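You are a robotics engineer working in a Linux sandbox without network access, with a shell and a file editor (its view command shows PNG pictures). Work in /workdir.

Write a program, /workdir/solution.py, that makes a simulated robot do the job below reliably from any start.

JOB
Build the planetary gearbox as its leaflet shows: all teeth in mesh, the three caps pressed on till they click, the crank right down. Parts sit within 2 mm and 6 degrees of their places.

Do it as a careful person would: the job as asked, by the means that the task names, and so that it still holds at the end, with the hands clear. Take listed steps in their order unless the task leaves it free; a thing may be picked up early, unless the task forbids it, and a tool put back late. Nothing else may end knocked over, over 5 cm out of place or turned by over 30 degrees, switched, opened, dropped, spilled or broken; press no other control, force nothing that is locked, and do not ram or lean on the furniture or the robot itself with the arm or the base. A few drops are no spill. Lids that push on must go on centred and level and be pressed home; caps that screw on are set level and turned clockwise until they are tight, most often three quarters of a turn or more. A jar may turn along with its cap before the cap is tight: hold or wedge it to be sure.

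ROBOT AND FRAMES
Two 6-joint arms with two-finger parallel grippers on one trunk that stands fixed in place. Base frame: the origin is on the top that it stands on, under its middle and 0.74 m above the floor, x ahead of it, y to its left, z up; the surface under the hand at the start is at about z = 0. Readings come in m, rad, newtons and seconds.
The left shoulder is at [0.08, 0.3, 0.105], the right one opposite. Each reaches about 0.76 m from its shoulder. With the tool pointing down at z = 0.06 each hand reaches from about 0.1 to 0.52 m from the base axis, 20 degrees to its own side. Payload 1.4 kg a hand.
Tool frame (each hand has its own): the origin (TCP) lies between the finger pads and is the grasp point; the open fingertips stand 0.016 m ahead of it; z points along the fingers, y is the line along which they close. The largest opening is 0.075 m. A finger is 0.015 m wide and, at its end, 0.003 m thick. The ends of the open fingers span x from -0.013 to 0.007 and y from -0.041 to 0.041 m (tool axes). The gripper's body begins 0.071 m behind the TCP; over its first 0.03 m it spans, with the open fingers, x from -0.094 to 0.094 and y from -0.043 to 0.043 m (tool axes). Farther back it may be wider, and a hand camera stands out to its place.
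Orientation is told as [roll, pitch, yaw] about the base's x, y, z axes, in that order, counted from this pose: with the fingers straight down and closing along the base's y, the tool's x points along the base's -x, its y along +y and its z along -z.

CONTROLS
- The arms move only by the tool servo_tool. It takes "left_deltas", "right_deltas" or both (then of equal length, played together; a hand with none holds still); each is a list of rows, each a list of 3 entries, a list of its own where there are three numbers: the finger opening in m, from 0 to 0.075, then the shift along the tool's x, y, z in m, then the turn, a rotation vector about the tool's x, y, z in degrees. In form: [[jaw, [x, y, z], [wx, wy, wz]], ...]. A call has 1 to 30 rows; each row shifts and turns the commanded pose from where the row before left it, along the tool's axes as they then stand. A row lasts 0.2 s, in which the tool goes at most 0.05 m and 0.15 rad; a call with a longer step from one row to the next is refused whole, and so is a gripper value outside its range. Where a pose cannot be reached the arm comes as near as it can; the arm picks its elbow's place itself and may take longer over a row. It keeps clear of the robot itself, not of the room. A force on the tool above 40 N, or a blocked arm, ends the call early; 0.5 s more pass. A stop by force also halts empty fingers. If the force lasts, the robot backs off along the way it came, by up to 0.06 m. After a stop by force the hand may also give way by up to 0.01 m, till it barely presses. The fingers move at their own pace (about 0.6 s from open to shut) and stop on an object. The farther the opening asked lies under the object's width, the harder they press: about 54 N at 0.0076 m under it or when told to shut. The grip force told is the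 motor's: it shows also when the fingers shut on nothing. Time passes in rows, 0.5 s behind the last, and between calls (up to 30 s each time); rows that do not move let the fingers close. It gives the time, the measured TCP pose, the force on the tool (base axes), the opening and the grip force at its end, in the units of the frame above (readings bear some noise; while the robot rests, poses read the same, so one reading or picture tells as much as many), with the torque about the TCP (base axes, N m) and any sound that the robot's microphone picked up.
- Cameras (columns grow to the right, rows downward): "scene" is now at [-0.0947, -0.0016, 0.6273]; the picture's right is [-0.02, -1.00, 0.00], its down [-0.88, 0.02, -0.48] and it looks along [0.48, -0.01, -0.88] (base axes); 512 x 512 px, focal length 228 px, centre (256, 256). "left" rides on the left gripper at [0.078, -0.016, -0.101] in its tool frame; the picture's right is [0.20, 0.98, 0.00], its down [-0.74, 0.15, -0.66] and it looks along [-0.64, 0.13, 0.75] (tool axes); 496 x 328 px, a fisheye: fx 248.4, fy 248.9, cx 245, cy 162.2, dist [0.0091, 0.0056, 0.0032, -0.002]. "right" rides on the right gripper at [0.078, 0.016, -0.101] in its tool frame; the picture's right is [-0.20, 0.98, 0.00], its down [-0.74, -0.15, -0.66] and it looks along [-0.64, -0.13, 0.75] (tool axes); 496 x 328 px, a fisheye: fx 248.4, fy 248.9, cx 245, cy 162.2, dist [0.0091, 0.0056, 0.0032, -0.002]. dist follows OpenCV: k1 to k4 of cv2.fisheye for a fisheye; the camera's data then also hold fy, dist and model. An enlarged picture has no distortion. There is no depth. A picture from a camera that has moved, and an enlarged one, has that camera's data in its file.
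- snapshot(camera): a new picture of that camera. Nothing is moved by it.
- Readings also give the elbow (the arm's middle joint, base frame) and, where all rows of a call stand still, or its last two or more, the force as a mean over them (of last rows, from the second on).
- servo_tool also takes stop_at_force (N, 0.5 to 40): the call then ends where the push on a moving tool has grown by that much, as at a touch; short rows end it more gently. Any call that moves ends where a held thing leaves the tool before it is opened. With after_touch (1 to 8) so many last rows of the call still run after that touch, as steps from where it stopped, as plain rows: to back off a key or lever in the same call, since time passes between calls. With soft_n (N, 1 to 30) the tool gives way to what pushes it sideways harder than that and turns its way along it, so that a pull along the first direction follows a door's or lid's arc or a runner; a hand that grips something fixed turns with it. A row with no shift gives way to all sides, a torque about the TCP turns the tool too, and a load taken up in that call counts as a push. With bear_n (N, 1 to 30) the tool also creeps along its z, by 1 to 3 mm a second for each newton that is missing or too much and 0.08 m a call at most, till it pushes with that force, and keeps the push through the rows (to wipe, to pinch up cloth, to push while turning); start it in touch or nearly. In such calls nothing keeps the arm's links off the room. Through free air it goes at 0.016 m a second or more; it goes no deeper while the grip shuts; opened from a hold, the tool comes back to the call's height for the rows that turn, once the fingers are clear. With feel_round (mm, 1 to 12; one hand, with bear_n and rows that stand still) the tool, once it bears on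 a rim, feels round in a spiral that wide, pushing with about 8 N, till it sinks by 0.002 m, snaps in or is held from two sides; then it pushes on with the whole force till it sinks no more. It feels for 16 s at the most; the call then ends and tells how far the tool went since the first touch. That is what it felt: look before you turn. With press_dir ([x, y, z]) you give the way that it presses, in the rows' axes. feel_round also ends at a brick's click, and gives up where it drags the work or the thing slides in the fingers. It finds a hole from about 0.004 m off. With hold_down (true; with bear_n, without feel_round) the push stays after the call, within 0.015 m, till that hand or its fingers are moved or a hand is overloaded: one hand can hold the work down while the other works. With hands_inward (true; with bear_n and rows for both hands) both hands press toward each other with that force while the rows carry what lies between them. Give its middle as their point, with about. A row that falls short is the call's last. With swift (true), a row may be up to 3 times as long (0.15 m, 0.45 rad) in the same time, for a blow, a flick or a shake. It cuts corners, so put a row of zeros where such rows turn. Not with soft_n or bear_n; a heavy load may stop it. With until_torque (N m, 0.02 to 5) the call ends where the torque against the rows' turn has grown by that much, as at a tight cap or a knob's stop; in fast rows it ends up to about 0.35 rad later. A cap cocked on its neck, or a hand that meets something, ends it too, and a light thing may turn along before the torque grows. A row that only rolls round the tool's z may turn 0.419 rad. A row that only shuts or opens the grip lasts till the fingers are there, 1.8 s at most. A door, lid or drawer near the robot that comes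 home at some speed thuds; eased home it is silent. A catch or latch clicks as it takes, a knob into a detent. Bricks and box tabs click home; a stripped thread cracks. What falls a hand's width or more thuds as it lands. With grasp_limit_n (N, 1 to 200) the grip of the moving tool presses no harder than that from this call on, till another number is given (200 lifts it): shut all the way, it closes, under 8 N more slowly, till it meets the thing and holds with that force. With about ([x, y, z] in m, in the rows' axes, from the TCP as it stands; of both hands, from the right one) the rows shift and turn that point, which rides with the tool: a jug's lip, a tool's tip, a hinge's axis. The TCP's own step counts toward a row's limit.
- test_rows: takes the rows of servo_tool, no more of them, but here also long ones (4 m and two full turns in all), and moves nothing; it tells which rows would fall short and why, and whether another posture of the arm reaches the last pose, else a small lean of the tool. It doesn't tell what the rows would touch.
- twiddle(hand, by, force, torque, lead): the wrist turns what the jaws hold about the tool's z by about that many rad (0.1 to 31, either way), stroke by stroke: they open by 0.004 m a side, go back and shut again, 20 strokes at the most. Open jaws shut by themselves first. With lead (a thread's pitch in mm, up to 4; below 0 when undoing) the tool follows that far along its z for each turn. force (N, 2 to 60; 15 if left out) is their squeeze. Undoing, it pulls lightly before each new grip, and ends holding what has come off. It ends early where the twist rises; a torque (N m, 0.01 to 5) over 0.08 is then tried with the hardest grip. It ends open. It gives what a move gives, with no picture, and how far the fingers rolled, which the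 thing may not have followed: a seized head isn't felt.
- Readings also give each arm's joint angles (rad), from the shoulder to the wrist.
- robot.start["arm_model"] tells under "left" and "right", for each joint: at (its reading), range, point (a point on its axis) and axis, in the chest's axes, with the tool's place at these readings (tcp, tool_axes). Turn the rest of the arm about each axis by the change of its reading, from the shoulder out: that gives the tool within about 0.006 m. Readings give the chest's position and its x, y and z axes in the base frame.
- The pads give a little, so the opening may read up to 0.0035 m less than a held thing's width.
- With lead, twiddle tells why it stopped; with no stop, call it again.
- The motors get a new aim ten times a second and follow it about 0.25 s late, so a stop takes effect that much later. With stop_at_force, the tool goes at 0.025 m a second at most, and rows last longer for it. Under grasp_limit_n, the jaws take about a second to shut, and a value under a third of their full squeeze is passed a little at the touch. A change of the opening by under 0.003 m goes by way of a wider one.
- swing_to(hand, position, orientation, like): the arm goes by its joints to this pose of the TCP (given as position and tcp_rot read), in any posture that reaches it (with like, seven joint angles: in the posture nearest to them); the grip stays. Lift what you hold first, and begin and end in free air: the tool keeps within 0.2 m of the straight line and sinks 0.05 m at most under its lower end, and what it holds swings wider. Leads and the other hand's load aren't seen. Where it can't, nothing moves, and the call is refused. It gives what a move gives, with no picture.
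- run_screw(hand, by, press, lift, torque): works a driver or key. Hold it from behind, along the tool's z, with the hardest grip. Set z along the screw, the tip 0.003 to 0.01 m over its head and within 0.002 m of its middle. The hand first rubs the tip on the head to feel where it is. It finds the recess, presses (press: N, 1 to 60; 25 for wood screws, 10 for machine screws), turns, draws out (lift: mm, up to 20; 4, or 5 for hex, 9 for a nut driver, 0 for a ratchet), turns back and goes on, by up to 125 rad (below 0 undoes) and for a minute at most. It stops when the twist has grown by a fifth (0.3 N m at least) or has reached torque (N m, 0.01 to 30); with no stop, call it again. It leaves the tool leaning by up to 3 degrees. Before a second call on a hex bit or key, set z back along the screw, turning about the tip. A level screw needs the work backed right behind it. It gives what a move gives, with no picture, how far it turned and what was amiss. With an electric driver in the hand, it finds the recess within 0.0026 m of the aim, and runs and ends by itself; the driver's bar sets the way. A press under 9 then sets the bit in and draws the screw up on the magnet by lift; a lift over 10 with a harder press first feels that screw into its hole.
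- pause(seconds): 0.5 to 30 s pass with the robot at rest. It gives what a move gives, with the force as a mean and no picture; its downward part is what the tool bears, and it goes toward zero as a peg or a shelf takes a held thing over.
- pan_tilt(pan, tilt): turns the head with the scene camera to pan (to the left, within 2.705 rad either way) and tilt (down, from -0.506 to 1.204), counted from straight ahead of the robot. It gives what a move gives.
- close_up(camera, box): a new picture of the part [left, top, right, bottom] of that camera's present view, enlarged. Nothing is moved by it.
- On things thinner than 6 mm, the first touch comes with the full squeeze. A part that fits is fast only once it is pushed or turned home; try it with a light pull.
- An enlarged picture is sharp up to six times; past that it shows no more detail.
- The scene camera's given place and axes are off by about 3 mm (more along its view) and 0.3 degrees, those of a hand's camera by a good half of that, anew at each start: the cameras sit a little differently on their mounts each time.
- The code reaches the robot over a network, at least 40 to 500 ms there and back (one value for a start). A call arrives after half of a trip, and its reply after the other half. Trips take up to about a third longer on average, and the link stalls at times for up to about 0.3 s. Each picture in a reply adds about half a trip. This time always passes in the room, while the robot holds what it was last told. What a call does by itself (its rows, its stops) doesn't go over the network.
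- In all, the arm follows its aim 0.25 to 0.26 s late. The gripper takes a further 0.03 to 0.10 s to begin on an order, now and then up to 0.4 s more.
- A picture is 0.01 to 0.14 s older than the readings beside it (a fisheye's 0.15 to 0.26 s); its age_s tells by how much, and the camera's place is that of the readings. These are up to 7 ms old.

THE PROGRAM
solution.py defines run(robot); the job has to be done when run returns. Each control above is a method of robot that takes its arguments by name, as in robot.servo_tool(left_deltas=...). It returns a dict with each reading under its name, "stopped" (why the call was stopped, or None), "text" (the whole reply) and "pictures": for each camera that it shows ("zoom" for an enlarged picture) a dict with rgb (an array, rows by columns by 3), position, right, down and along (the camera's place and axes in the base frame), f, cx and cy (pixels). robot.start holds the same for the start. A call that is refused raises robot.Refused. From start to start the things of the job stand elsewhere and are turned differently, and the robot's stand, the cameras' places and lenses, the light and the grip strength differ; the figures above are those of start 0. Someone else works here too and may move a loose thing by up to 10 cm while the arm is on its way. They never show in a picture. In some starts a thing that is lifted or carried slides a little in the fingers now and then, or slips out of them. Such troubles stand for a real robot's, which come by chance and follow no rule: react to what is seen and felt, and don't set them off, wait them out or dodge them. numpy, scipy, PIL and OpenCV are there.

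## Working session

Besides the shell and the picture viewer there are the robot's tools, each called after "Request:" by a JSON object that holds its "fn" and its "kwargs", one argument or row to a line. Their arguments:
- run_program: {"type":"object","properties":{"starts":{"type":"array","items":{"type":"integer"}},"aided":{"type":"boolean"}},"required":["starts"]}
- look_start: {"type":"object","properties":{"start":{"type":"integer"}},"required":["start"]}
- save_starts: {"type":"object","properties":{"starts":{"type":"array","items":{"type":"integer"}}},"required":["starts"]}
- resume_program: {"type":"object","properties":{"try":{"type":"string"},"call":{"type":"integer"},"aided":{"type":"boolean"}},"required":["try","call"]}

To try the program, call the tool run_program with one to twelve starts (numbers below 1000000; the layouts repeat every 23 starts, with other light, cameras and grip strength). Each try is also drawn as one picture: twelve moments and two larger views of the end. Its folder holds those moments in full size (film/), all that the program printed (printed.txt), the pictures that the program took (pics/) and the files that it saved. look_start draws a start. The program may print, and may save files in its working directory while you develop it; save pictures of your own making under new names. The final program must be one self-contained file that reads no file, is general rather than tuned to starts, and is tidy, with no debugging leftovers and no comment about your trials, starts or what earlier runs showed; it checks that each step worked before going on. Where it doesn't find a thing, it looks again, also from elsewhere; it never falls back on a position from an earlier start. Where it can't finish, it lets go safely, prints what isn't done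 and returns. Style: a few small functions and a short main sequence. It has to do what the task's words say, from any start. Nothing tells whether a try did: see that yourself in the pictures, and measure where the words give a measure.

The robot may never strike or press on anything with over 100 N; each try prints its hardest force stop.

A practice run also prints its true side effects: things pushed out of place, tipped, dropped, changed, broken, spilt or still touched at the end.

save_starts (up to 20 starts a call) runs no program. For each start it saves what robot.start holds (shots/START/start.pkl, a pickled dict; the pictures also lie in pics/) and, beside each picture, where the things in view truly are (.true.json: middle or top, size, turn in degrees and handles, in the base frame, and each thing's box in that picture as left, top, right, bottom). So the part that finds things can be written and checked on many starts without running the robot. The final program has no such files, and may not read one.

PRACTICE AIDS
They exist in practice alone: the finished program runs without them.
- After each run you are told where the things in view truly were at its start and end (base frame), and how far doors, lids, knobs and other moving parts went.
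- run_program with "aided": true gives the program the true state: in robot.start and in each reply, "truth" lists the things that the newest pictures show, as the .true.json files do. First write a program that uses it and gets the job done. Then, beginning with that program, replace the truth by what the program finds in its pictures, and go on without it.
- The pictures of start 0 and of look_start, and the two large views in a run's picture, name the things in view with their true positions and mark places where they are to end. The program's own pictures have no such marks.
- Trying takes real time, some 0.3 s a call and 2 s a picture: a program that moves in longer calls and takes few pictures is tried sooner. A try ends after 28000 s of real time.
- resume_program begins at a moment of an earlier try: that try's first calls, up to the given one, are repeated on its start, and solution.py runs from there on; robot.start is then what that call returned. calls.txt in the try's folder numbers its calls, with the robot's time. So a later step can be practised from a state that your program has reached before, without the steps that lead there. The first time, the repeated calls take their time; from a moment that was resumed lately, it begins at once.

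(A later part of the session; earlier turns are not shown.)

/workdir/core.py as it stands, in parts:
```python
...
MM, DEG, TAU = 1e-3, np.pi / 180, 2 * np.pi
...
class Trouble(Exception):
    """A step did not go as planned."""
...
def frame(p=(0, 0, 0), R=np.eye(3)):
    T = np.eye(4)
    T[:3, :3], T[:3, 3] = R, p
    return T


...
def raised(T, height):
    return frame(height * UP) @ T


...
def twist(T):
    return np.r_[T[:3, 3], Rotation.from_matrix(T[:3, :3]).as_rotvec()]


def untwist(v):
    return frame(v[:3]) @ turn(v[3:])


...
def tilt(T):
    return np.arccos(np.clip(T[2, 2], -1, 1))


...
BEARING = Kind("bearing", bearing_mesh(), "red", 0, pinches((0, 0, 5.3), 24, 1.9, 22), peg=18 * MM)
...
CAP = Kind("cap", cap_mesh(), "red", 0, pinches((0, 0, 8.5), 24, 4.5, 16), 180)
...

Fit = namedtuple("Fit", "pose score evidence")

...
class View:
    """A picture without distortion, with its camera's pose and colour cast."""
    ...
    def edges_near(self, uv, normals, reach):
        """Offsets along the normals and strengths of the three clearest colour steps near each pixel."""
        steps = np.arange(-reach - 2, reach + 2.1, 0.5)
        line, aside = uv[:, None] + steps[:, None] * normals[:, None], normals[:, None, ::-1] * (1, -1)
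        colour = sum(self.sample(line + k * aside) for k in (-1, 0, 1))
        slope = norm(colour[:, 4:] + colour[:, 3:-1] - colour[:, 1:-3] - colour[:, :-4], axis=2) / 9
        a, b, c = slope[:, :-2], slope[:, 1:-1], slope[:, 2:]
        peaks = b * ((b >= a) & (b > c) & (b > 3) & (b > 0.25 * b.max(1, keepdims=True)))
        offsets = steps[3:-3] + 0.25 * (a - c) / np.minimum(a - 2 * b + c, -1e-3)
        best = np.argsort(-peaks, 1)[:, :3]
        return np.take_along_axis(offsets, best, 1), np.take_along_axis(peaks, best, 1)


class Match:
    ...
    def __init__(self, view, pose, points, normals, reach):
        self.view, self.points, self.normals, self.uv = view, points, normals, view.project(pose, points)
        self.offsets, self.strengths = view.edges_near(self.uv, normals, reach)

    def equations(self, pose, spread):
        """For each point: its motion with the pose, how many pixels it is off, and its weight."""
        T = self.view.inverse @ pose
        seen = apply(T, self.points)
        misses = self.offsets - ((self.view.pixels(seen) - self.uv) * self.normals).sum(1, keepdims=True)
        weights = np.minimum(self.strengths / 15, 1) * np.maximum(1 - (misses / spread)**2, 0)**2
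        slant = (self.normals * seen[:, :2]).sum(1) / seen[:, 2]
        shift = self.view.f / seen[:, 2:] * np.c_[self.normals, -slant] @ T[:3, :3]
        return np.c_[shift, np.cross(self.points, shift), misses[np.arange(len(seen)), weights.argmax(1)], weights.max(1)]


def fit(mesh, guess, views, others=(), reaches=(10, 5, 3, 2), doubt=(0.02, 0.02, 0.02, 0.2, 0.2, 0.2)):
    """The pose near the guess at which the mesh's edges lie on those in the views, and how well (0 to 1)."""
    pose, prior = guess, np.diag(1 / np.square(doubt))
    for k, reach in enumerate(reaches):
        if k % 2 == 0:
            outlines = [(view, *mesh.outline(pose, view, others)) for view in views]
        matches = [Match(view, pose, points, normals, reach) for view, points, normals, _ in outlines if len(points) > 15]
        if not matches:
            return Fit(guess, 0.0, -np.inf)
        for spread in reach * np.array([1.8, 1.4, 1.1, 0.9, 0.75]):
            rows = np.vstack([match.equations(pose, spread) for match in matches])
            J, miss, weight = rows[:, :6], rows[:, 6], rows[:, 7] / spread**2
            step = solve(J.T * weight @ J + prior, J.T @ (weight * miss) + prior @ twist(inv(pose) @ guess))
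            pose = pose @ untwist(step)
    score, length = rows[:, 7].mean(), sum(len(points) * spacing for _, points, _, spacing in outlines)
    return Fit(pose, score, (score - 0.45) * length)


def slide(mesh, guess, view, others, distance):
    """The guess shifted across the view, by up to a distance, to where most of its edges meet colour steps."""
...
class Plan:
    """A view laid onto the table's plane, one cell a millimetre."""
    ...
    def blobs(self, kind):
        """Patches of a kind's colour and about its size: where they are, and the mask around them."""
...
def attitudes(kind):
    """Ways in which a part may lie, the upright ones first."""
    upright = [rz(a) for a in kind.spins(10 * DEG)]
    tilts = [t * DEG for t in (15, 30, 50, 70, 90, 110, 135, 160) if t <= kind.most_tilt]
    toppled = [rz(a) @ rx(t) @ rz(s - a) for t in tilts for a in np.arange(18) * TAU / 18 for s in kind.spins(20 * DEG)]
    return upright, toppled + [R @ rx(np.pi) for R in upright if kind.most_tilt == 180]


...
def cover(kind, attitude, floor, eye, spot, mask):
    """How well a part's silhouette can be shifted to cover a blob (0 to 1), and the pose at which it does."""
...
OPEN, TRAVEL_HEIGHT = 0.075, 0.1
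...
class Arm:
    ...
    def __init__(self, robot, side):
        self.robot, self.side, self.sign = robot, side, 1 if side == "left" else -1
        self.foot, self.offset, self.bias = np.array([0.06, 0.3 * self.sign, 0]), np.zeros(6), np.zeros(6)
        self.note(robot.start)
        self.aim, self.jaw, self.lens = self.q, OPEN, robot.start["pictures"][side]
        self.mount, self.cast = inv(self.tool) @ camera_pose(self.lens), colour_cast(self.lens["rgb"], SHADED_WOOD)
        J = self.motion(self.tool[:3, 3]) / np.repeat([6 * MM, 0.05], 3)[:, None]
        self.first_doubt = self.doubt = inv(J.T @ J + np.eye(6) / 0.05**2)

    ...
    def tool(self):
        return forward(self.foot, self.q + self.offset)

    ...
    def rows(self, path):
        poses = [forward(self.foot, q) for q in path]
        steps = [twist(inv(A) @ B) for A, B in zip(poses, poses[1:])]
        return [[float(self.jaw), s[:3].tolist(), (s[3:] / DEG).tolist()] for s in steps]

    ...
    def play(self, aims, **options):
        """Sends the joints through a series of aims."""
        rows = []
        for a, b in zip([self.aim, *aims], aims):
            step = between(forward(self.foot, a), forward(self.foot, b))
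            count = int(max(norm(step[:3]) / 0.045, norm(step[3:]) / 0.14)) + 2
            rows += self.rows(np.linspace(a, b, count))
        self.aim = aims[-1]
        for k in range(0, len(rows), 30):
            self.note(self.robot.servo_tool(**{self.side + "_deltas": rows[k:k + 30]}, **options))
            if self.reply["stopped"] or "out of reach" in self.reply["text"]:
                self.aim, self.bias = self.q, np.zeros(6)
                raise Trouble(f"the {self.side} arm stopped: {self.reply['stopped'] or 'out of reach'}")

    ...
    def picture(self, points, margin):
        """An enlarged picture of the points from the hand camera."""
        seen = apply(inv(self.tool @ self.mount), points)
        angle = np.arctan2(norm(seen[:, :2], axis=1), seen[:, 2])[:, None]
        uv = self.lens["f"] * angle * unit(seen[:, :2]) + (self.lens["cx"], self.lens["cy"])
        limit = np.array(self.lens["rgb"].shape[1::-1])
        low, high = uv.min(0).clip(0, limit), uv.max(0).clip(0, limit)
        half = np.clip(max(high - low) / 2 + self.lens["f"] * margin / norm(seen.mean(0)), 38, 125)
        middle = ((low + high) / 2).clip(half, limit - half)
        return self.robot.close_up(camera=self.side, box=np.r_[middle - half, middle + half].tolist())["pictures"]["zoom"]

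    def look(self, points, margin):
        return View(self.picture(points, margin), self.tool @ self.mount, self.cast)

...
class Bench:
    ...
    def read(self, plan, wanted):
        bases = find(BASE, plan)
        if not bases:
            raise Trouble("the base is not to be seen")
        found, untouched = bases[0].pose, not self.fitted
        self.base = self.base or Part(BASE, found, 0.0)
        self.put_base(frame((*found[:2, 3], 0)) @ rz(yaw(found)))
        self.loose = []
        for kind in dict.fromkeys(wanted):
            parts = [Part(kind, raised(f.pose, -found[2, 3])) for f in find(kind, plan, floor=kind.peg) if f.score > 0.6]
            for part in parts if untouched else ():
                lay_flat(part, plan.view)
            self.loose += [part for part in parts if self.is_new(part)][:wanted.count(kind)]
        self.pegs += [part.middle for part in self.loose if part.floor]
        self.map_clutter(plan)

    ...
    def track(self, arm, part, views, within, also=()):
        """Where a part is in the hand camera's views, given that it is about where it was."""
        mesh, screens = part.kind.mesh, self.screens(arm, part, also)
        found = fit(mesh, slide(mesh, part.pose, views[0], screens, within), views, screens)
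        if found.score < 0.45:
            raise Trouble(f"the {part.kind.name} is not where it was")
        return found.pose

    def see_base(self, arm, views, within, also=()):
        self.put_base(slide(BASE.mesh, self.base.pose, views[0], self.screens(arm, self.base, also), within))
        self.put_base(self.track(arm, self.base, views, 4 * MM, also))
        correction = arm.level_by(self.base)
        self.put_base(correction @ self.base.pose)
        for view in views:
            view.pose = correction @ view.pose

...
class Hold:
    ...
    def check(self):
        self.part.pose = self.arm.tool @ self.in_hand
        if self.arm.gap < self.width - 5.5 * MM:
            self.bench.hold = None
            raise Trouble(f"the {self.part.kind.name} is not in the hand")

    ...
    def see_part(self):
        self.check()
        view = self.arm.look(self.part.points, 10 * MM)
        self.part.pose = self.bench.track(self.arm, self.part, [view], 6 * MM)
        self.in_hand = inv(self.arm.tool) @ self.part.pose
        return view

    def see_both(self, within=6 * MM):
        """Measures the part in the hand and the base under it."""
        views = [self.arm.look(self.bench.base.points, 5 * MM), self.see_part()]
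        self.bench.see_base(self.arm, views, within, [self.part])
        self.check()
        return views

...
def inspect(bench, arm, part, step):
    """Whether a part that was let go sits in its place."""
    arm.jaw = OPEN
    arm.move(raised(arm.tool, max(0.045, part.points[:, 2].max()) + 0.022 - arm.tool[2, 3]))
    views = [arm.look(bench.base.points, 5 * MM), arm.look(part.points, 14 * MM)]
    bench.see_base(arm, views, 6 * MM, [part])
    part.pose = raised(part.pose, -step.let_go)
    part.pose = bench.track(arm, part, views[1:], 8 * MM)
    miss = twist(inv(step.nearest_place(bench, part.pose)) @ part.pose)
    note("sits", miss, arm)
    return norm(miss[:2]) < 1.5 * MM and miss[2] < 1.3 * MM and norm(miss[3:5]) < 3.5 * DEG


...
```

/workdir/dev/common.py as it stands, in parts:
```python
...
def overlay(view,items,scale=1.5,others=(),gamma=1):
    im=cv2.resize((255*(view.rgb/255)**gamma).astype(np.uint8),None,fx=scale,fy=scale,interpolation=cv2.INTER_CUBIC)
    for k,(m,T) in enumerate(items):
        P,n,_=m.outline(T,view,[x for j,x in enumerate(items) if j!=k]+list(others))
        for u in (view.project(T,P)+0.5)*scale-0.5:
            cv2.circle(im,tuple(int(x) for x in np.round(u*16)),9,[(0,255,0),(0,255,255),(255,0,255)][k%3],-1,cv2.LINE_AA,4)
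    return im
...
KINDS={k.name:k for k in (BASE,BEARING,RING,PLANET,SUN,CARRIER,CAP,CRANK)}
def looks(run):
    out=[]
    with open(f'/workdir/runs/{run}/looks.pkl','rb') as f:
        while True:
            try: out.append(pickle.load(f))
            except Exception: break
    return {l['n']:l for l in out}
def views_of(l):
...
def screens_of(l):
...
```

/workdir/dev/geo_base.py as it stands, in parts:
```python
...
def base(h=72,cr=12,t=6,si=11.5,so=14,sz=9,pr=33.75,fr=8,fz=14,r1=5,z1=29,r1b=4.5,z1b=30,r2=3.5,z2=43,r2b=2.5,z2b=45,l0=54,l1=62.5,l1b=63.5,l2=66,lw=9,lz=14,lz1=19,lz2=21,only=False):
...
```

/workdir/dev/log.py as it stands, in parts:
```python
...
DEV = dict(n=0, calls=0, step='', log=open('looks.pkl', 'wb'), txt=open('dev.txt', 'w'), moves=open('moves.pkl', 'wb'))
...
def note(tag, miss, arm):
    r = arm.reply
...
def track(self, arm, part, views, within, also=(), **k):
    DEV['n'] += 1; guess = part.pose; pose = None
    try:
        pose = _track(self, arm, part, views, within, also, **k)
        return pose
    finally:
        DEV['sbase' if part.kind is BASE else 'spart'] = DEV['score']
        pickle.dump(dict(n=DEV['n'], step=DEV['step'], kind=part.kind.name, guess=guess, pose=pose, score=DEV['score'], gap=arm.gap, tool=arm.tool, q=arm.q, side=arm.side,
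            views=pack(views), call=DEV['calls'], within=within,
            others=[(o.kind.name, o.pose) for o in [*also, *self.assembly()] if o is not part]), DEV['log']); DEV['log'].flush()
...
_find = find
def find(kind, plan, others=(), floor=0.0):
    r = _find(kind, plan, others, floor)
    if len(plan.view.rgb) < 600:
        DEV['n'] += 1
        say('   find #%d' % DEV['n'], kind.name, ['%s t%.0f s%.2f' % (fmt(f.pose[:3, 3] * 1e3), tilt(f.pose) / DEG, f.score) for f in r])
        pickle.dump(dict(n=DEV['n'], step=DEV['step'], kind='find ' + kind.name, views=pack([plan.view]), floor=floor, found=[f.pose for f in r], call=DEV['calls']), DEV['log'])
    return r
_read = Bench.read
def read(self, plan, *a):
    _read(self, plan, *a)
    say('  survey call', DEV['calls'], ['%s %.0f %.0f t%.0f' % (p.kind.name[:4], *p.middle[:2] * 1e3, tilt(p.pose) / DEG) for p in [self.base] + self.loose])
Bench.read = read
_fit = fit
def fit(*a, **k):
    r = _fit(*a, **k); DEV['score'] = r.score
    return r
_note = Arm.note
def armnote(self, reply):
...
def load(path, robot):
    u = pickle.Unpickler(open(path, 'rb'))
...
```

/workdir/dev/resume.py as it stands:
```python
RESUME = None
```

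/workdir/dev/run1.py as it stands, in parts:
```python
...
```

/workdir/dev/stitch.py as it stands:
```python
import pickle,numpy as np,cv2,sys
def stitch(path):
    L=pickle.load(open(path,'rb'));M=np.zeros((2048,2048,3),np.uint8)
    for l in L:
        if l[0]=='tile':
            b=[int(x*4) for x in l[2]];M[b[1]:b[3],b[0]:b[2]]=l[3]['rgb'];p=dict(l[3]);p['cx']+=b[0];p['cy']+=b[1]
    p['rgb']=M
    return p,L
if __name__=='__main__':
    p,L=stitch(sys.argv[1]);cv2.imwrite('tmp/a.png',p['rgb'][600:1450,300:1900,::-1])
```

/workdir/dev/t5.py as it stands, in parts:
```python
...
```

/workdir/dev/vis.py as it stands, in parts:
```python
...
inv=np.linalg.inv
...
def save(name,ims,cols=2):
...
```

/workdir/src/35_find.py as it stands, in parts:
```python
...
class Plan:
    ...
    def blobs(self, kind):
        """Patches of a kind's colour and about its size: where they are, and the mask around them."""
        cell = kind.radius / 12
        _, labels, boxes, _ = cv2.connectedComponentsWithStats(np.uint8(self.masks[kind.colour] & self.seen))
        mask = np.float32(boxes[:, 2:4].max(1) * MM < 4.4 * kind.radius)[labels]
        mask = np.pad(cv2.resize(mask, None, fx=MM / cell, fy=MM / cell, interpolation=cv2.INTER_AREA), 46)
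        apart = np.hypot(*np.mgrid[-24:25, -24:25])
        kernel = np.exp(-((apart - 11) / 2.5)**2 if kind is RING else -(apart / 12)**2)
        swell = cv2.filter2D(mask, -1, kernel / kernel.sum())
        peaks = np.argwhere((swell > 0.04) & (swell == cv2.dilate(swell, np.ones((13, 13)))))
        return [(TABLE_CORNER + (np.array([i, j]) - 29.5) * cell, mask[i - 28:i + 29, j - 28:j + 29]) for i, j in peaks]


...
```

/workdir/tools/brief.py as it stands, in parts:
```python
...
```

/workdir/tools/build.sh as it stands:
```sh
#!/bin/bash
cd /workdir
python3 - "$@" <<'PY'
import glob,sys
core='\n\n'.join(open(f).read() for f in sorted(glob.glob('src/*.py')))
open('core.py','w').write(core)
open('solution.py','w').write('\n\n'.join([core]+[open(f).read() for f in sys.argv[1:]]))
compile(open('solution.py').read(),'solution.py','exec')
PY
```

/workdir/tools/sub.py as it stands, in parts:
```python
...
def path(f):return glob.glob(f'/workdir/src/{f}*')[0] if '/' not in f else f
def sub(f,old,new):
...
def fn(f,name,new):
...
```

```bash
cd /workdir && ls runs/014_start1/pics | head -30 | tr '\n' ' '; ls runs/014_start1/pics | wc -l; echo; ls runs/016_start6/pics | tr '\n' ' '; for f in runs/016_start6/pics/0*_zoom.json; do python3 -c "
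import json;d=json.load(open('$f'));print(d['position'][2],d['cx'],d['cy'],end=' | ')"; done
```

```text
000_left.json 000_left.png 000_right.json 000_right.png 000_scene.json 000_scene.png 001_zoom.json 001_zoom.png 002_zoom.json 002_zoom.png 008_zoom.json 008_zoom.png 009_zoom.json 009_zoom.png 010_zoom.json 010_zoom.png 011_zoom.json 011_zoom.png 013_zoom.json 013_zoom.png 014_zoom.json 014_zoom.png 015_zoom.json 015_zoom.png 016_zoom.json 016_zoom.png 017_zoom.json 017_zoom.png 021_zoom.json 021_zoom.png 350

000_left.json 000_left.png 000_right.json 000_right.png 000_scene.json 000_scene.png 001_zoom.json 001_zoom.png 002_zoom.json 002_zoom.png 008_zoom.json 008_zoom.png 009_zoom.json 009_zoom.png 010_zoom.json 010_zoom.png 011_zoom.json 011_zoom.png 012_zoom.json 012_zoom.png 013_zoom.json 013_zoom.png 014_zoom.json 014_zoom.png 015_zoom.json 015_zoom.png 016_zoom.json 016_zoom.png 018_zoom.json 018_zoom.png 0.2163 255.4 251.6 | 0.2246 237.8 253.4 | 0.6274 1024.0 512.0 | 0.6274 1024.0 0.0 | 0.6274 1024.0 -512.0 | 0.6274 512.0 512.0 | 0.6274 512.0 0.0 | 0.6274 512.0 -512.0 | 0.6274 0.0 512.0 | 0.6274 0.0 0.0 | 0.6274 -512.0 512.0 | 0.6274 -512.0 0.0 | 
```

```bash
cd /workdir && sed -i 's/- 29.5) \* cell/- 45.5) * cell/' src/35_find.py && tools/build.sh dev/log.py dev/resume.py dev/run1.py
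(python3 dev/t5.py 008_start23 008_start26 008_start27 008_start31 008_start33 > tmp/o1 2>&1 & python3 dev/t5.py 014_start1 014_start2 016_start6 016_start9 > tmp/o2 2>&1; wait; cat tmp/o1 tmp/o2)
```

```text
008_start23 11 [('sun gear', 27)] 17s
   bea r c0 l0|rin l c0 l0|pla l c1 l0|pla l c0 l0|pla l c0 l0|sun r c1 l20|car r c2 l10|cap r c1 l10|cap r c1 l10|cap l c3 l10|cra r c2 l10 3s
008_start26 11 [('sun gear', 108)] 10s
   bea r c1 l0|rin r c0 l0|pla r c1 l0|pla r c0 l0|pla r c0 l0|>sun r c15 l85 t35|sun r c2 l30|car r c1 l0|cap r c2 l10|cap r c1 l0|cap r c3 l0|cra r c1 l0 2s
008_start27 11 [('sun gear', 107)] 12s
   bea r c0 l0|rin r c0 l0|pla r c1 l0|pla r c0 l0|pla r c1 l0|>sun r c4 l125 t108|>sun r c16 l85 t35|sun r c3 l30|car r c1 l0|cap r c1 l0|cap r c1 l0|cap r c2 l10|cra r c0 l0 3s
008_start31 11 [] 8s
   bea r c1 l0|rin r c0 l0|pla r c0 l0|pla r c1 l0|pla r c0 l0|sun r c0 l0|car r c1 l0|cap r c2 l10|cap r c1 l0|cap r c2 l0|cra r c2 l10 2s
008_start33 11 [('sun gear', 108)] 8s
   bea r c0 l0|rin l c0 l0|pla l c1 l0|pla l c0 l0|pla l c0 l0|>sun r c10 l80 t30|sun l c1 l10|car r c1 l0|cap r c1 l0|cap l c1 l0|cap l c2 l10|cra r c1 l0 2s
014_start1 11 [] 16s
   bea r c0 l0|rin l c0 l0|pla l c1 l0|pla l c0 l0|pla l c0 l0|sun r c1 l0|car r c2 l0|cap r c2 l10|cap l c0 l0|cap r c2 l10|cra l c1 l0 2s
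014_start2 11 [] 9s
   bea r c0 l0|rin r c0 l0|pla r c1 l0|pla r c1 l0|pla r c0 l0|sun r c0 l0|car r c1 l0|cap r c1 l10|cap r c1 l0|cap r c2 l10|cra r c1 l0 2s
016_start6 11 [] 11s
   bea r c0 l0|rin r c0 l0|pla r c1 l0|pla r c1 l0|pla r c0 l0|sun r c1 l0|car r c1 l0|cap r c1 l0|cap r c0 l0|cap r c2 l0|cra r c2 l10 2s
016_start9 11 [] 11s
   bea r c2 l0|rin l c0 l0|pla l c0 l0|pla l c1 l0|pla r c2 l0|sun r c0 l0|car r c1 l0|cap r c1 l10|cap r c1 l0|cap r c2 l0|cra r c0 l0 3s
```

Request:
{"fn": "run_program", "kwargs": {
  "starts": [6,9],
  "aided": true
}}

```text
start 6: the program ran to its end; ended at 50 s after 34 calls; force stops 0; side effects: gearbox bearing is still touched; picture: runs/017_start6/film.png
truly, at the start (base frame, m): gearbox base middle [0.303, -0.224, 0.023], turned -84.0 degrees; red-sealed bearing middle [0.231, -0.427, 0.022], turned -85.0 degrees; ring gear middle [0.384, -0.032, 0.007], turned -84.0 degrees; planet gear middle [0.169, -0.211, 0.007], turned 107.0 degrees; planet gear middle [0.213, -0.056, 0.007], turned -18.0 degrees; planet gear middle [0.101, -0.091, 0.007], turned 9.0 degrees; sun gear middle [0.155, -0.485, 0.027], turned -27.0 degrees; three-armed carrier middle [0.366, -0.447, 0.022], turned -77.0 degrees; crank middle [0.471, -0.374, 0.017], turned -84.0 degrees; post cap middle [0.456, -0.125, 0.007], turned 172.0 degrees; post cap middle [0.423, -0.208, 0.007], turned 68.0 degrees; post cap middle [0.415, -0.157, 0.007], turned -86.0 degrees; slatted cowl middle [0.36, 0.285, 0.01], turned -90.0 degrees; cooling fan middle [0.345, 0.385, 0.005], turned -90.0 degrees; printhead leaflet middle [0.559, 0.31, 0.133], turned -90.0 degrees; thumb nut middle [0.33, 0.185, 0.015], turned -90.0 degrees
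truly, at the end (base frame, m): gearbox base middle [0.303, -0.224, 0.023], turned -84.0 degrees; red-sealed bearing middle [0.303, -0.224, 0.026], turned -45.0 degrees; ring gear middle [0.384, -0.032, 0.007], turned -84.0 degrees; planet gear middle [0.169, -0.211, 0.007], turned 107.0 degrees; planet gear middle [0.213, -0.056, 0.007], turned -18.0 degrees; planet gear middle [0.101, -0.091, 0.007], turned 9.0 degrees; sun gear middle [0.155, -0.485, 0.027], turned -27.0 degrees; three-armed carrier middle [0.366, -0.447, 0.022], turned -77.0 degrees; crank middle [0.471, -0.374, 0.017], turned -84.0 degrees; post cap middle [0.456, -0.125, 0.007], turned 172.0 degrees; post cap middle [0.423, -0.208, 0.007], turned 68.0 degrees; new hotend middle [0.232, 0.508, 0.024], turned -90.0 degrees; hotend rest middle [0.225, 0.48, 0.012], turned -90.0 degrees; burnt hotend middle [0.232, 0.452, 0.024], turned -90.0 degrees; hotend clamp middle [0.34, 0.47, 0.007], turned -90.0 degrees; gearbox parts board middle [0.312, -0.454, 0.012], turned -85.0 degrees

start 9: the program ran to its end; ended at 46 s after 57 calls; force stops 0; side effects: none; picture: runs/017_start9/film.png
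truly, at the start (base frame, m): gearbox base middle [0.146, -0.124, 0.023], turned -78.0 degrees; red-sealed bearing middle [0.166, -0.265, 0.022], turned -97.0 degrees; ring gear middle [0.33, 0.091, 0.007], turned -106.0 degrees; planet gear middle [0.19, 0.052, 0.007], turned -108.0 degrees; planet gear middle [0.21, 0.131, 0.007], turned -161.0 degrees; planet gear middle [0.022, 0.099, 0.007], turned 67.0 degrees; sun gear middle [0.24, -0.425, 0.027], turned -116.0 degrees; three-armed carrier middle [0.294, -0.312, 0.022], turned -89.0 degrees; crank middle [0.319, -0.176, 0.017], turned 177.0 degrees; post cap middle [0.262, -0.133, 0.007], turned -103.0 degrees; post cap middle [0.208, -0.013, 0.007], turned -103.0 degrees; post cap middle [0.375, -0.028, 0.007], turned -112.0 degrees; thumb nut middle [0.28, 0.275, 0.015], turned -90.0 degrees; thumb nut middle [0.28, 0.335, 0.015], turned -90.0 degrees; gearbox parts board middle [0.24, -0.308, 0.012], turned -97.0 degrees; slatted cowl middle [0.31, 0.435, 0.01], turned -90.0 degrees
truly, at the end (base frame, m): gearbox base middle [0.146, -0.124, 0.023], turned -78.0 degrees; red-sealed bearing middle [0.166, -0.266, 0.022], turned -98.0 degrees; ring gear middle [0.33, 0.091, 0.007], turned -106.0 degrees; planet gear middle [0.19, 0.052, 0.007], turned -108.0 degrees; planet gear middle [0.21, 0.131, 0.007], turned -161.0 degrees; planet gear middle [0.022, 0.099, 0.007], turned 67.0 degrees; sun gear middle [0.24, -0.425, 0.027], turned -116.0 degrees; three-armed carrier middle [0.294, -0.312, 0.022], turned -89.0 degrees; crank middle [0.319, -0.176, 0.017], turned 177.0 degrees; post cap middle [0.262, -0.133, 0.007], turned -103.0 degrees; post cap middle [0.208, -0.013, 0.007], turned -103.0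 degrees; post cap middle [0.375, -0.028, 0.007], turned -112.0 degrees; gearbox parts board middle [0.24, -0.308, 0.012], turned -97.0 degrees; hotend clamp middle [0.29, 0.62, 0.007], turned -90.0 degrees; cooling fan middle [0.295, 0.535, 0.005], turned -90.0 degrees; slatted cowl middle [0.31, 0.435, 0.01], turned -90.0 degrees
```

```bash
cd /workdir; python3 tools/brief.py 017
```

```text
== 017_start6
0 bearing c2 t0 R t1 l0 TROUBLE the base is not where it was #8 call 34 track<track<see_base<see_both<bring survey*1 find*1 reach*2
== 017_start9
0 bearing c2 t0 R t24 l40 TROUBLE the bearing is not where it was #2 call 57 track<track<take<take survey*1 find*1
```

```bash
cd /workdir && python3 tools/show.py 3 1.0 017_start6:6,8 017_start9:1; cat > tmp/t.py <<'E'
import sys;sys.path.insert(0,'dev')
from common import *
L=looks('017_start6');print(L[6]['score'],L[8]['score'],twist(inv(L[6]['pose'])@L[8]['guess'])*1e3)
l=looks('017_start9')[1];v=views_of(l)[0];pl=Plan(v);eye=v.pose[:3,3]
for b in pl.blobs(BEARING):
  for up in(0,-6,6,15):
    c=cover(BEARING,frame(),l['floor']+up*MM,eye,*b)
    for d in(.003,.02,.1):
      f=fit(BEARING.mesh,c[1],[v],doubt=(.01,.01,.01,d,d,.3));print(up,round(c[0],2),d,round(f.score,2),tilt(f.pose)/DEG,f.pose[:3,3]*1e3)
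E
python3 tmp/t.py
```

```text
0.7600524492766944 0.3933243504841479 [-3.94  5.96 -1.06 34.35 17.43 -4.56]
0 0.75 0.003 0.5 0.06656848435050286 [ 165.28 -279.25   16.85]
0 0.75 0.02 0.53 2.10524421807338 [ 165.02 -279.27   17.28]
0 0.75 0.1 0.55 7.416349065331789 [ 166.   -279.88   16.04]
-6 0.76 0.003 0.5 0.06546913486663113 [ 165.29 -279.26   16.81]
-6 0.76 0.02 0.51 1.52263100742808 [ 165.07 -279.27   17.31]
-6 0.76 0.1 0.54 7.293369939114291 [ 166.   -279.95   15.8 ]
6 0.7 0.003 0.5 0.07177850008332638 [ 165.3  -279.24   16.81]
6 0.7 0.02 0.53 2.2292593200411863 [ 165.04 -279.3    17.14]
6 0.7 0.1 0.57 6.588804271208674 [ 164.32 -279.29   18.84]
15 0.62 0.003 0.51 0.05356261962851703 [ 164.28 -278.35   22.12]
15 0.62 0.02 0.5 1.0353570726220522 [ 164.25 -278.48   21.71]
15 0.62 0.1 0.58 8.96060396069724 [ 164.05 -279.27   21.92]
```

View /workdir/tmp/a.png

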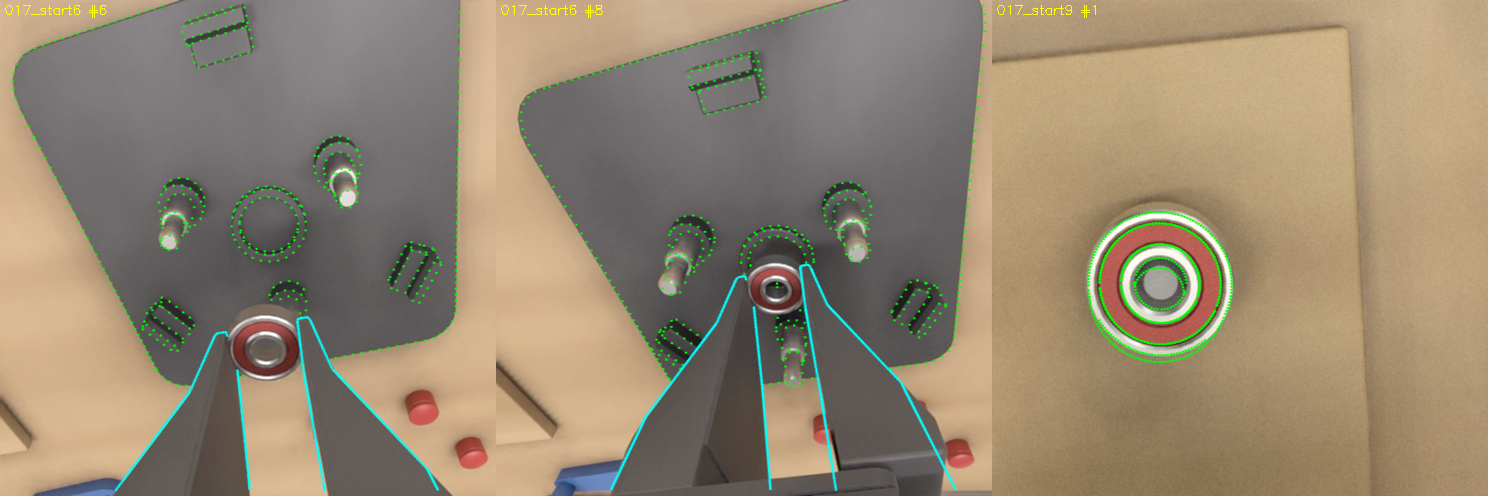

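```bash
cd /workdir && cat > dev/bench_fit.py <<'E'
import sys;sys.path.insert(0,'dev')
import core
from common import *
def cases(spec):
    out=[]
    for a in spec:
        run,ns=a.split(':');L=looks(run)
        for n in map(int,ns.split(',')):
            l=L[n];V=views_of(l)
            if l['kind'].startswith('find'):out.append((KINDS[l['kind'][5:]],V,[],l['found'][0]))
            else:out.append((KINDS[l['kind']],V,screens_of(l),l['guess'] if l['pose'] is None else l['pose']))
    return out
def trial(C,f,shift=2,ang=2,N=12):
    R=[];t0=time.time()
    for k,V,S,T in C:
        rng=np.random.default_rng(1);F=[]
        for i in range(N):
            g=T@untwist(np.r_[rng.normal(size=3)*shift*MM,rng.normal(size=3)*ang*DEG])
            F.append(f(k.mesh,slide(k.mesh,g,V[0],S,8*MM),V,S))
        best=max(F,key=lambda x:x.score)
        ok=sum(norm(x.pose[:3,3]-best.pose[:3,3])<.4*MM and norm(x.pose[:3,2]-best.pose[:3,2])<1.5*DEG for x in F)
        R.append('%2d/%.2f'%(ok,best.score))
    return ' '.join(R)+' %.2fs'%((time.time()-t0)/N/len(C))
if __name__=='__main__':
    C=cases(['017_start9:1','017_start6:1,2,7,6,8','014_start1:1,81,100,99,134'])
    k,V,S,T=C[0];C[0]=(k,V,S,frame((.1653,-.2793,.018)))
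    old=core.View.edges_near
    def mk(p):
        def en(self,uv,normals,reach):
            o,s=old(self,uv,normals,reach)
            return o,np.minimum(s,15)*(s/(s[:,:1]+1e-6))**p
        return en
    for p in(0,.5,1,2):
        core.View.edges_near=mk(p)
        for R in((10,5,3,2),(16,10,6,4,3,2)):
            print(p,len(R),trial(C,lambda *a:fit(*a,R)))
E
python3 dev/bench_fit.py
```

```text
0 4  1/0.65  6/0.67  9/0.74 10/0.73 12/0.76  2/0.47  4/0.77  8/0.65  7/0.69  5/0.55  5/0.73 0.06s
0 6  3/0.59 12/0.58 12/0.74 12/0.73 12/0.76  3/0.47  1/0.63  9/0.65 10/0.69  1/0.58  3/0.70 0.08s
0.5 4  2/0.58 12/0.66 12/0.74 12/0.73 12/0.75  2/0.47 12/0.75  9/0.64  7/0.68  3/0.64 12/0.71 0.07s
0.5 6  5/0.62 11/0.66 12/0.74 12/0.73 12/0.75  3/0.47 12/0.75  8/0.64 10/0.68  2/0.62 12/0.69 0.08s
1 4  1/0.53 12/0.66 12/0.73 12/0.72 12/0.75  2/0.47 12/0.74 12/0.64  7/0.67  3/0.63 12/0.69 0.06s
1 6  5/0.54  1/0.65 12/0.73 12/0.72 12/0.75  3/0.47 12/0.74 12/0.63 10/0.67  8/0.64 12/0.67 0.08s
2 4 12/0.50 12/0.65 12/0.73 12/0.72 12/0.74  2/0.47 12/0.72 12/0.62  7/0.65  3/0.62 12/0.67 0.07s
2 6 12/0.50  2/0.42 12/0.73 12/0.72 12/0.74  3/0.47 12/0.71 12/0.62  9/0.65  8/0.62 12/0.65 0.08s
```

```bash
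cd /workdir && cat > tmp/t.py <<'E'
import sys;sys.path.insert(0,'dev')
from bench_fit import *
C=cases(['017_start6:8','017_start9:1']);k,V,S,T=C[0]
f=fit(k.mesh,T,V,S,(16,10,6,4,3,2));print(f.score,V[0].f,V[0].centre,V[1].f,V[1].centre,twist(inv(V[0].pose)@V[1].pose))
for v in V:
    g=fit(k.mesh,T,[v],S,(16,10,6,4,3,2));print(g.score,twist(inv(T)@g.pose)*1e3)
ims=[overlay(v,[(k.mesh,f.pose)],1.1,S,.7) for v in V]
k,V,S,T=C[1];f=fit(k.mesh,frame((.1653,-.2793,.018)),V,S,doubt=(.01,.01,.01,.02,.02,.3))
ims.append(overlay(V[0],[(k.mesh,f.pose)],3)[600:1145,230:775])
save('tmp/a.png',ims,3)
E
python3 tmp/t.py; tail -5 runs/017_start6/calls.txt; ls runs/017_start6/pics/*.json | tail -2 | xargs cat
```

```text
0.39395924446724595 379.3 [285.9 333.3] 1564.5 [275.1 459. ] [ 0.  0. -0. -0. -0.  0.]
0.783041064890042 [ 0.55 -0.44  0.28 -3.96  2.08  3.92]
0.5666297740681819 [ 0.41 -0.16  1.82 -4.5   1.01  1.82]
30 47.1 s close_up
31 47.4 s close_up
32 49.2 s servo_tool
33 49.4 s close_up
34 49.6 s close_up
{"position": [0.2279, -0.2147, 0.1452], "right": [0.0741, 0.9949, -0.0681], "down": [0.7768, -0.0148, 0.6296], "along": [0.6253, -0.0996, -0.774], "f": 379.3, "cx": 286.4, "cy": 333.8, "age_s": 0.19}{"position": [0.2279, -0.2143, 0.145], "right": [0.0747, 0.9949, -0.0668], "down": [0.7755, -0.0159, 0.6312], "along": [0.6269, -0.0989, -0.7728], "f": 1564.5, "cx": 275.6, "cy": 459.5, "age_s": 0.188}
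```

View /workdir/tmp/a.png

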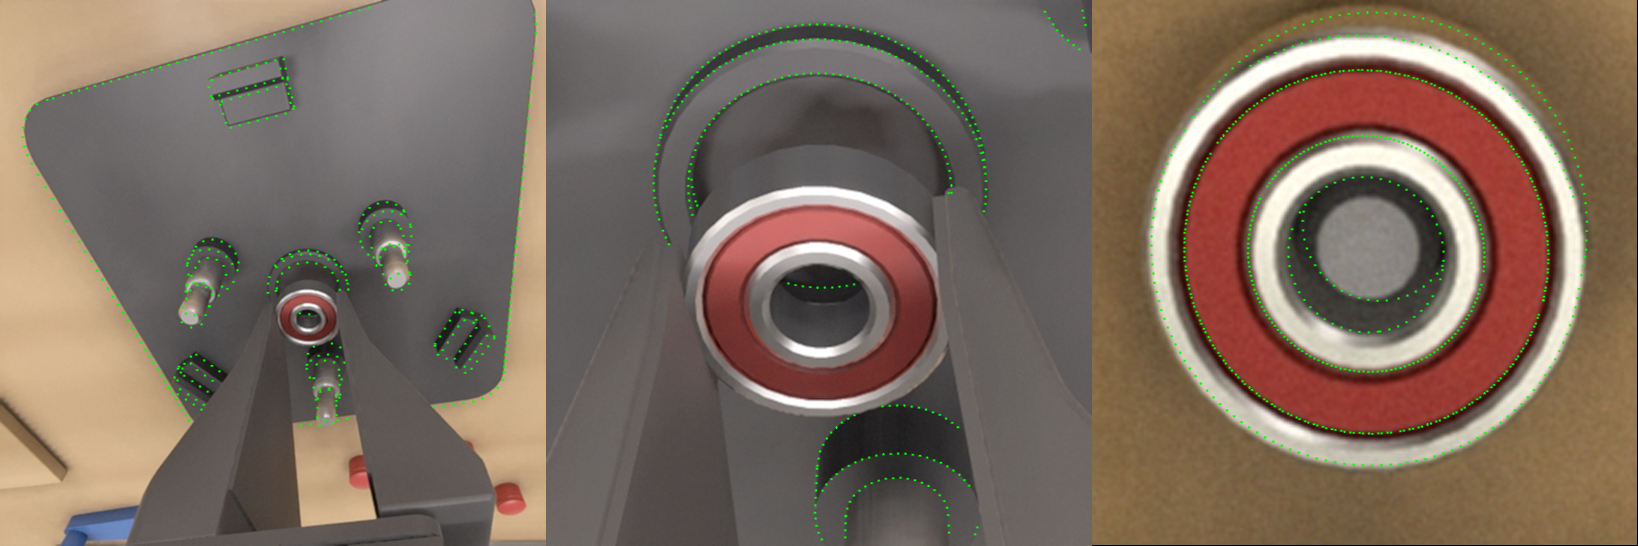

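```bash
cd /workdir && cat > tmp/e.py <<'E'
import sys;sys.path.insert(0,'/workdir/tools')
from sub import *
sub('30','''Offsets along the normals and strengths of the three''','''Offsets along the normals and weights of the three''')
sub('30','''        return np.take_along_axis(offsets, best, 1), np.take_along_axis(peaks, best, 1)''','''        weights = np.minimum(peaks / 15, 1) * (peaks / (peaks.max(1, keepdims=True) + 1e-6))**0.8
        return np.take_along_axis(offsets, best, 1), np.take_along_axis(weights, best, 1)''')
sub('30','self.offsets, self.strengths =','self.offsets, self.weights =')
sub('30','np.minimum(self.strengths / 15, 1) *','self.weights *')
fn('35','find','''
def find(kind, plan, others=(), floor=0.0):
    """Every part of a kind that a view shows, the surest first. Upright ones are believed sooner."""
    found, eye, (upright, toppled) = [], plan.view.pose[:3, 3], attitudes(kind)
    for blob in plan.blobs(kind):
        fits = []
        for group, lean, favour in ((upright, 0.03, 0.1), (toppled, 0.3, 0)):
            covers = sorted((cover(kind, R, floor + up, eye, *blob) for R in group
                             for up in ((0, 15 * MM) if len(group) < 4 else (0,))), key=lambda c: -c[0])
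            for share, guess in [c for c in covers[:10] if c[0] > 0.45]:
                pose, score, length = fit(kind.mesh, guess, [plan.view], others, doubt=(0.01, 0.01, 0.01, lean, lean, 0.3))
                fits.append(Fit(pose, score + favour, length * share))
            if not covers or covers[0][0] < 0.3 or kind is not CAP and any(f.score > 0.76 for f in fits):
                break
        found += [best for best in surest_first(fits)[:1] if best.score > 0.53]
    return surest_first(found)
''')
sub('35','def find(','''def surest_first(fits):
    return sorted(fits, key=lambda f: (0.45 - f.score) * f.length)


def find(''')
sub('30','"pose score evidence"','"pose score length"')
sub('30','Fit(guess, 0.0, -np.inf)','Fit(guess, 0.0, 1e3)')
sub('30','''    score, length = rows[:, 7].mean(), sum(len(points) * spacing for _, points, _, spacing in outlines)
    return Fit(pose, score, (score - 0.45) * length)''','''    return Fit(pose, rows[:, 7].mean(), sum(len(points) * spacing for _, points, _, spacing in outlines))''')
sub('60','''        found = fit(mesh, slide(mesh, part.pose, views[0], screens, within), views, screens)
        if found.score < 0.45:
            raise Trouble(f"the {part.kind.name} is not where it was")
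        return found.pose''','''        pivot, best = frame(part.middle, arm.tool[:3, :3]), Fit(part.pose, 0.0, 0.0)
        for k, turned in enumerate([frame()] * 2 + [R(a * DEG) for a in (8, -8, 20, -20) for R in (ry, rz, rx)]):
            guess = slide(mesh, pivot @ turned @ inv(pivot) @ part.pose, views[0], screens, within)
            best = max(best, fit(mesh, guess, views, screens, (16, 10, 6, 4, 3, 2) if k else (10, 5, 3, 2)), key=lambda f: f.score)
            if best.score > 0.6:
                break
        if best.score < 0.42:
            raise Trouble(f"the {part.kind.name} is not where it was")
        return best.pose''')
sub('60','if f.score > 0.6]','if f.score > 0.65]')
sub('80','''        views = [self.arm.look(self.bench.base.points, 5 * MM), self.see_part()]
        self.bench.see_base(self.arm, views, within, [self.part])''','''        self.see_part()
        views = [self.arm.look(self.bench.base.points, 5 * MM)]
        self.check()
        self.bench.see_base(self.arm, views, within, [self.part])''')
sub('85','''    views = [arm.look(bench.base.points, 5 * MM), arm.look(part.points, 14 * MM)]
    bench.see_base(arm, views, 6 * MM, [part])
    part.pose = raised(part.pose, -step.let_go)
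    part.pose = bench.track(arm, part, views[1:], 8 * MM)''','''    part.pose = raised(part.pose, -step.let_go)
    bench.see_base(arm, [arm.look(bench.base.points, 5 * MM)], 6 * MM, [part])
    part.pose = bench.track(arm, part, [arm.look(part.points, 14 * MM)], 8 * MM)''')
sub('55','''        return self.robot.close_up(camera=self.side, box=np.r_[middle - half, middle + half].tolist())["pictures"]["zoom"]''','''        if self.swaying:
            self.note(self.robot.pause(seconds=0.5))
            self.swaying = False
        return self.robot.close_up(camera=self.side, box=np.r_[middle - half, middle + half].tolist())["pictures"]["zoom"]''')
sub('55','        self.aim = aims[-1]\n','        self.aim, self.swaying = aims[-1], True\n')
sub('55','self.aim, self.jaw, self.lens = self.q, OPEN, robot','self.aim, self.swaying, self.jaw, self.lens = self.q, False, OPEN, robot')
sub('dev/log.py',"DEV['n'] += 1; guess = part.pose; pose = None","DEV['n'] += 1; guess = part.pose; pose = None; DEV['score'] = 0")
sub('dev/log.py',"DEV['score'] = r.score","DEV['score'] = max(DEV.get('score', 0), r.score)")
E
python3 tmp/e.py; tools/build.sh dev/log.py dev/resume.py dev/run1.py
cat > dev/t7.py <<'E'
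from common import *
for a in sys.argv[1:]:
    run,ns=a.split(':');L=looks(run)
    for n in map(int,ns.split(',')):
        l=L[n];t0=time.time();print(run,n,[(f.pose[:3,3].round(3),int(tilt(f.pose)/DEG),round(float(f.score),2)) for f in find(KINDS[l['kind'][5:]],Plan(views_of(l)[0]),(),l['floor'])],'%.1fs'%(time.time()-t0))
E
python3 dev/t7.py 017_start9:1 016_start9:1 014_start6:1,18,19 & python3 dev/t5.py 008_start23 008_start26; wait
```

```text
017_start9 1 [(array([ 0.16, -0.28,  0.02]), 2, 0.64)] 0.6s
016_start9 1 [(array([ 0.17, -0.28,  0.02]), 2, 0.63)] 0.7s
014_start6 1 [(array([ 0.23, -0.42,  0.02]), 2, 0.78)] 0.4s
014_start6 18 [(array([ 0.39, -0.03,  0.  ]), 0, 0.79)] 0.6s
014_start6 19 [(array([ 0.39, -0.03,  0.  ]), 0, 0.79)] 0.9s
008_start23 11 [('sun gear', 27)] 10s
   bea r c0 l0|rin l c0 l0|pla l c1 l0|pla l c0 l0|pla l c0 l0|sun r c1 l20|car r c2 l10|cap r c1 l10|cap r c1 l10|cap l c3 l10|cra r c2 l10 2s
008_start26 11 [('sun gear', 108)] 6s
   bea r c1 l0|rin r c0 l0|pla r c0 l0|pla r c0 l0|pla r c1 l0|>sun r c15 l85 t35|sun r c2 l30|car r c1 l0|cap r c2 l10|cap r c1 l0|cap r c3 l0|cra r c1 l0 2s
```

Request:
{"fn": "run_program", "kwargs": {
  "starts": [6,9],
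  "aided": true
}}

```text
start 6: the program ran to its end; ended at 836 s after 768 calls; force stops 0; side effects: none; picture: runs/018_start6/film.png
truly, at the start (base frame, m): gearbox base middle [0.303, -0.224, 0.023], turned -84.0 degrees; red-sealed bearing middle [0.231, -0.427, 0.022], turned -85.0 degrees; ring gear middle [0.384, -0.032, 0.007], turned -84.0 degrees; planet gear middle [0.169, -0.211, 0.007], turned 107.0 degrees; planet gear middle [0.213, -0.056, 0.007], turned -18.0 degrees; planet gear middle [0.101, -0.091, 0.007], turned 9.0 degrees; sun gear middle [0.155, -0.485, 0.027], turned -27.0 degrees; three-armed carrier middle [0.366, -0.447, 0.022], turned -77.0 degrees; crank middle [0.471, -0.374, 0.017], turned -84.0 degrees; post cap middle [0.456, -0.125, 0.007], turned 172.0 degrees; post cap middle [0.423, -0.208, 0.007], turned 68.0 degrees; post cap middle [0.415, -0.157, 0.007], turned -86.0 degrees; slatted cowl middle [0.36, 0.285, 0.01], turned -90.0 degrees; cooling fan middle [0.345, 0.385, 0.005], turned -90.0 degrees; printhead leaflet middle [0.559, 0.31, 0.133], turned -90.0 degrees; thumb nut middle [0.33, 0.185, 0.015], turned -90.0 degrees
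truly, at the end (base frame, m): gearbox base middle [0.309, -0.232, 0.023], turned -85.0 degrees; ring gear middle [0.308, -0.232, 0.024], turned -89.0 degrees; planet gear middle [0.343, -0.229, 0.024], turned 7.0 degrees; planet gear middle [0.29, -0.205, 0.024], turned 5.0 degrees; planet gear middle [0.294, -0.263, 0.024], turned -68.0 degrees; sun gear middle [0.308, -0.232, 0.037], turned 65.0 degrees; three-armed carrier middle [0.301, -0.222, 0.034], turned 35.0 degrees; crank middle [0.471, -0.374, 0.017], turned -84.0 degrees; post cap middle [0.456, -0.125, 0.007], turned 172.0 degrees; post cap middle [0.342, -0.229, 0.043], turned 38.0 degrees; post cap middle [0.289, -0.204, 0.043], turned -60.0 degrees; new hotend middle [0.232, 0.508, 0.024], turned -90.0 degrees; hotend rest middle [0.225, 0.48, 0.012], turned -90.0 degrees; burnt hotend middle [0.232, 0.452, 0.024], turned -90.0 degrees; hotend clamp middle [0.34, 0.47, 0.007], turned -90.0 degrees; cooling fan middle [0.345, 0.385, 0.005], turned -90.0 degrees

start 9: the program ran to its end; ended at 88 s after 106 calls; force stops 0; side effects: none; picture: runs/018_start9/film.png
truly, at the start (base frame, m): gearbox base middle [0.146, -0.124, 0.023], turned -78.0 degrees; red-sealed bearing middle [0.166, -0.265, 0.022], turned -97.0 degrees; ring gear middle [0.33, 0.091, 0.007], turned -106.0 degrees; planet gear middle [0.19, 0.052, 0.007], turned -108.0 degrees; planet gear middle [0.21, 0.131, 0.007], turned -161.0 degrees; planet gear middle [0.022, 0.099, 0.007], turned 67.0 degrees; sun gear middle [0.24, -0.425, 0.027], turned -116.0 degrees; three-armed carrier middle [0.294, -0.312, 0.022], turned -89.0 degrees; crank middle [0.319, -0.176, 0.017], turned 177.0 degrees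; post cap middle [0.262, -0.133, 0.007], turned -103.0 degrees; post cap middle [0.208, -0.013, 0.007], turned -103.0 degrees; post cap middle [0.375, -0.028, 0.007], turned -112.0 degrees; thumb nut middle [0.28, 0.275, 0.015], turned -90.0 degrees; thumb nut middle [0.28, 0.335, 0.015], turned -90.0 degrees; gearbox parts board middle [0.24, -0.308, 0.012], turned -97.0 degrees; slatted cowl middle [0.31, 0.435, 0.01], turned -90.0 degrees
truly, at the end (base frame, m): gearbox base middle [0.146, -0.124, 0.023], turned -78.0 degrees; red-sealed bearing middle [0.166, -0.265, 0.022], turned -88.0 degrees; ring gear middle [0.33, 0.091, 0.007], turned -106.0 degrees; planet gear middle [0.19, 0.052, 0.007], turned -108.0 degrees; planet gear middle [0.21, 0.131, 0.007], turned -161.0 degrees; planet gear middle [0.022, 0.099, 0.007], turned 67.0 degrees; sun gear middle [0.24, -0.425, 0.027], turned -116.0 degrees; three-armed carrier middle [0.294, -0.312, 0.022], turned -89.0 degrees; crank middle [0.319, -0.176, 0.017], turned 177.0 degrees; post cap middle [0.262, -0.133, 0.007], turned -103.0 degrees; post cap middle [0.208, -0.013, 0.007], turned -103.0 degrees; post cap middle [0.375, -0.028, 0.007], turned -112.0 degrees; gearbox parts board middle [0.24, -0.308, 0.012], turned -97.0 degrees; hotend clamp middle [0.29, 0.62, 0.007], turned -90.0 degrees; cooling fan middle [0.295, 0.535, 0.005], turned -90.0 degrees; slatted cowl middle [0.31, 0.435, 0.01], turned -90.0 degrees
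```

```bash
cd /workdir; python3 tools/brief.py 018
```

```text
== 018_start6
0 bearing c2 t0 R t1 l0 #19 [-0.3 0.3 0.3 | -0.0 -0.1 -2.1] survey*1 find*1 reach*5 aim*3 dip*1
1 ring c68 t83 R t0 l0 #37 [-0.3 0.8 -0.6 | -0.0 0.2 0.0] find*1 reach*2 aim*3 dip*1 lower*1
2 planet c116 t131 R t0 l0 #59 [0.0 -0.2 1.0 | 0.1 -0.0 0.7] find*1 reach*2 aim*5 dip*2 lower*1
3 planet c182 t200 R t0 l0 #82 [-0.4 -0.1 0.8 | -0.1 -0.2 1.7] find*1 reach*3 aim*5 dip*2 lower*1
4 planet c246 t266 R t1 l0 #106 [-0.7 -0.0 1.3 | -0.0 0.1 1.3] find*1 reach*4 aim*5 dip*2 lower*1
4 planet c320 t336 R t0 l20 #131 [-0.1 -0.3 1.1 | 0.1 -0.1 0.1] find*1 reach*5 aim*5 dip*2 lower*1
5 sun c402 t425 R t1 l0 #149 [0.5 0.8 1.1 | 0.0 -0.1 0.0] find*1 reach*2 aim*3 dip*1 lower*1
6 carrier c459 t479 R t0 l0 #175 [0.3 0.0 0.4 | -0.3 0.1 -0.1] find*1 reach*4 aim*6 dip*2 lower*1
7 cap c525 t550 R t1 l10 heard: snap #208 [0.0 -0.1 -0.1 | 0.1 0.0 5.4] find*1 reach*5 aim*2 dip*1 lower*3 bear*7 press*5
8 cap c625 t666 R t2 l0 heard: snap TROUBLE the cap is not where it was #256 call 768 track<track<inspect find*1 reach*8 aim*7 dip*1 lower*3 bear*7 press*5
== 018_start9
0 bearing c2 t0 R t1 l20 stopped: stopped in row 5 (right hand): the held thing left  TROUBLE the right arm stopped: stopped in row 5 (right hand): the held thing left the tool; the commanded pose is now the measured one #8 call 106 pla survey*1 find*1 reach*7
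```

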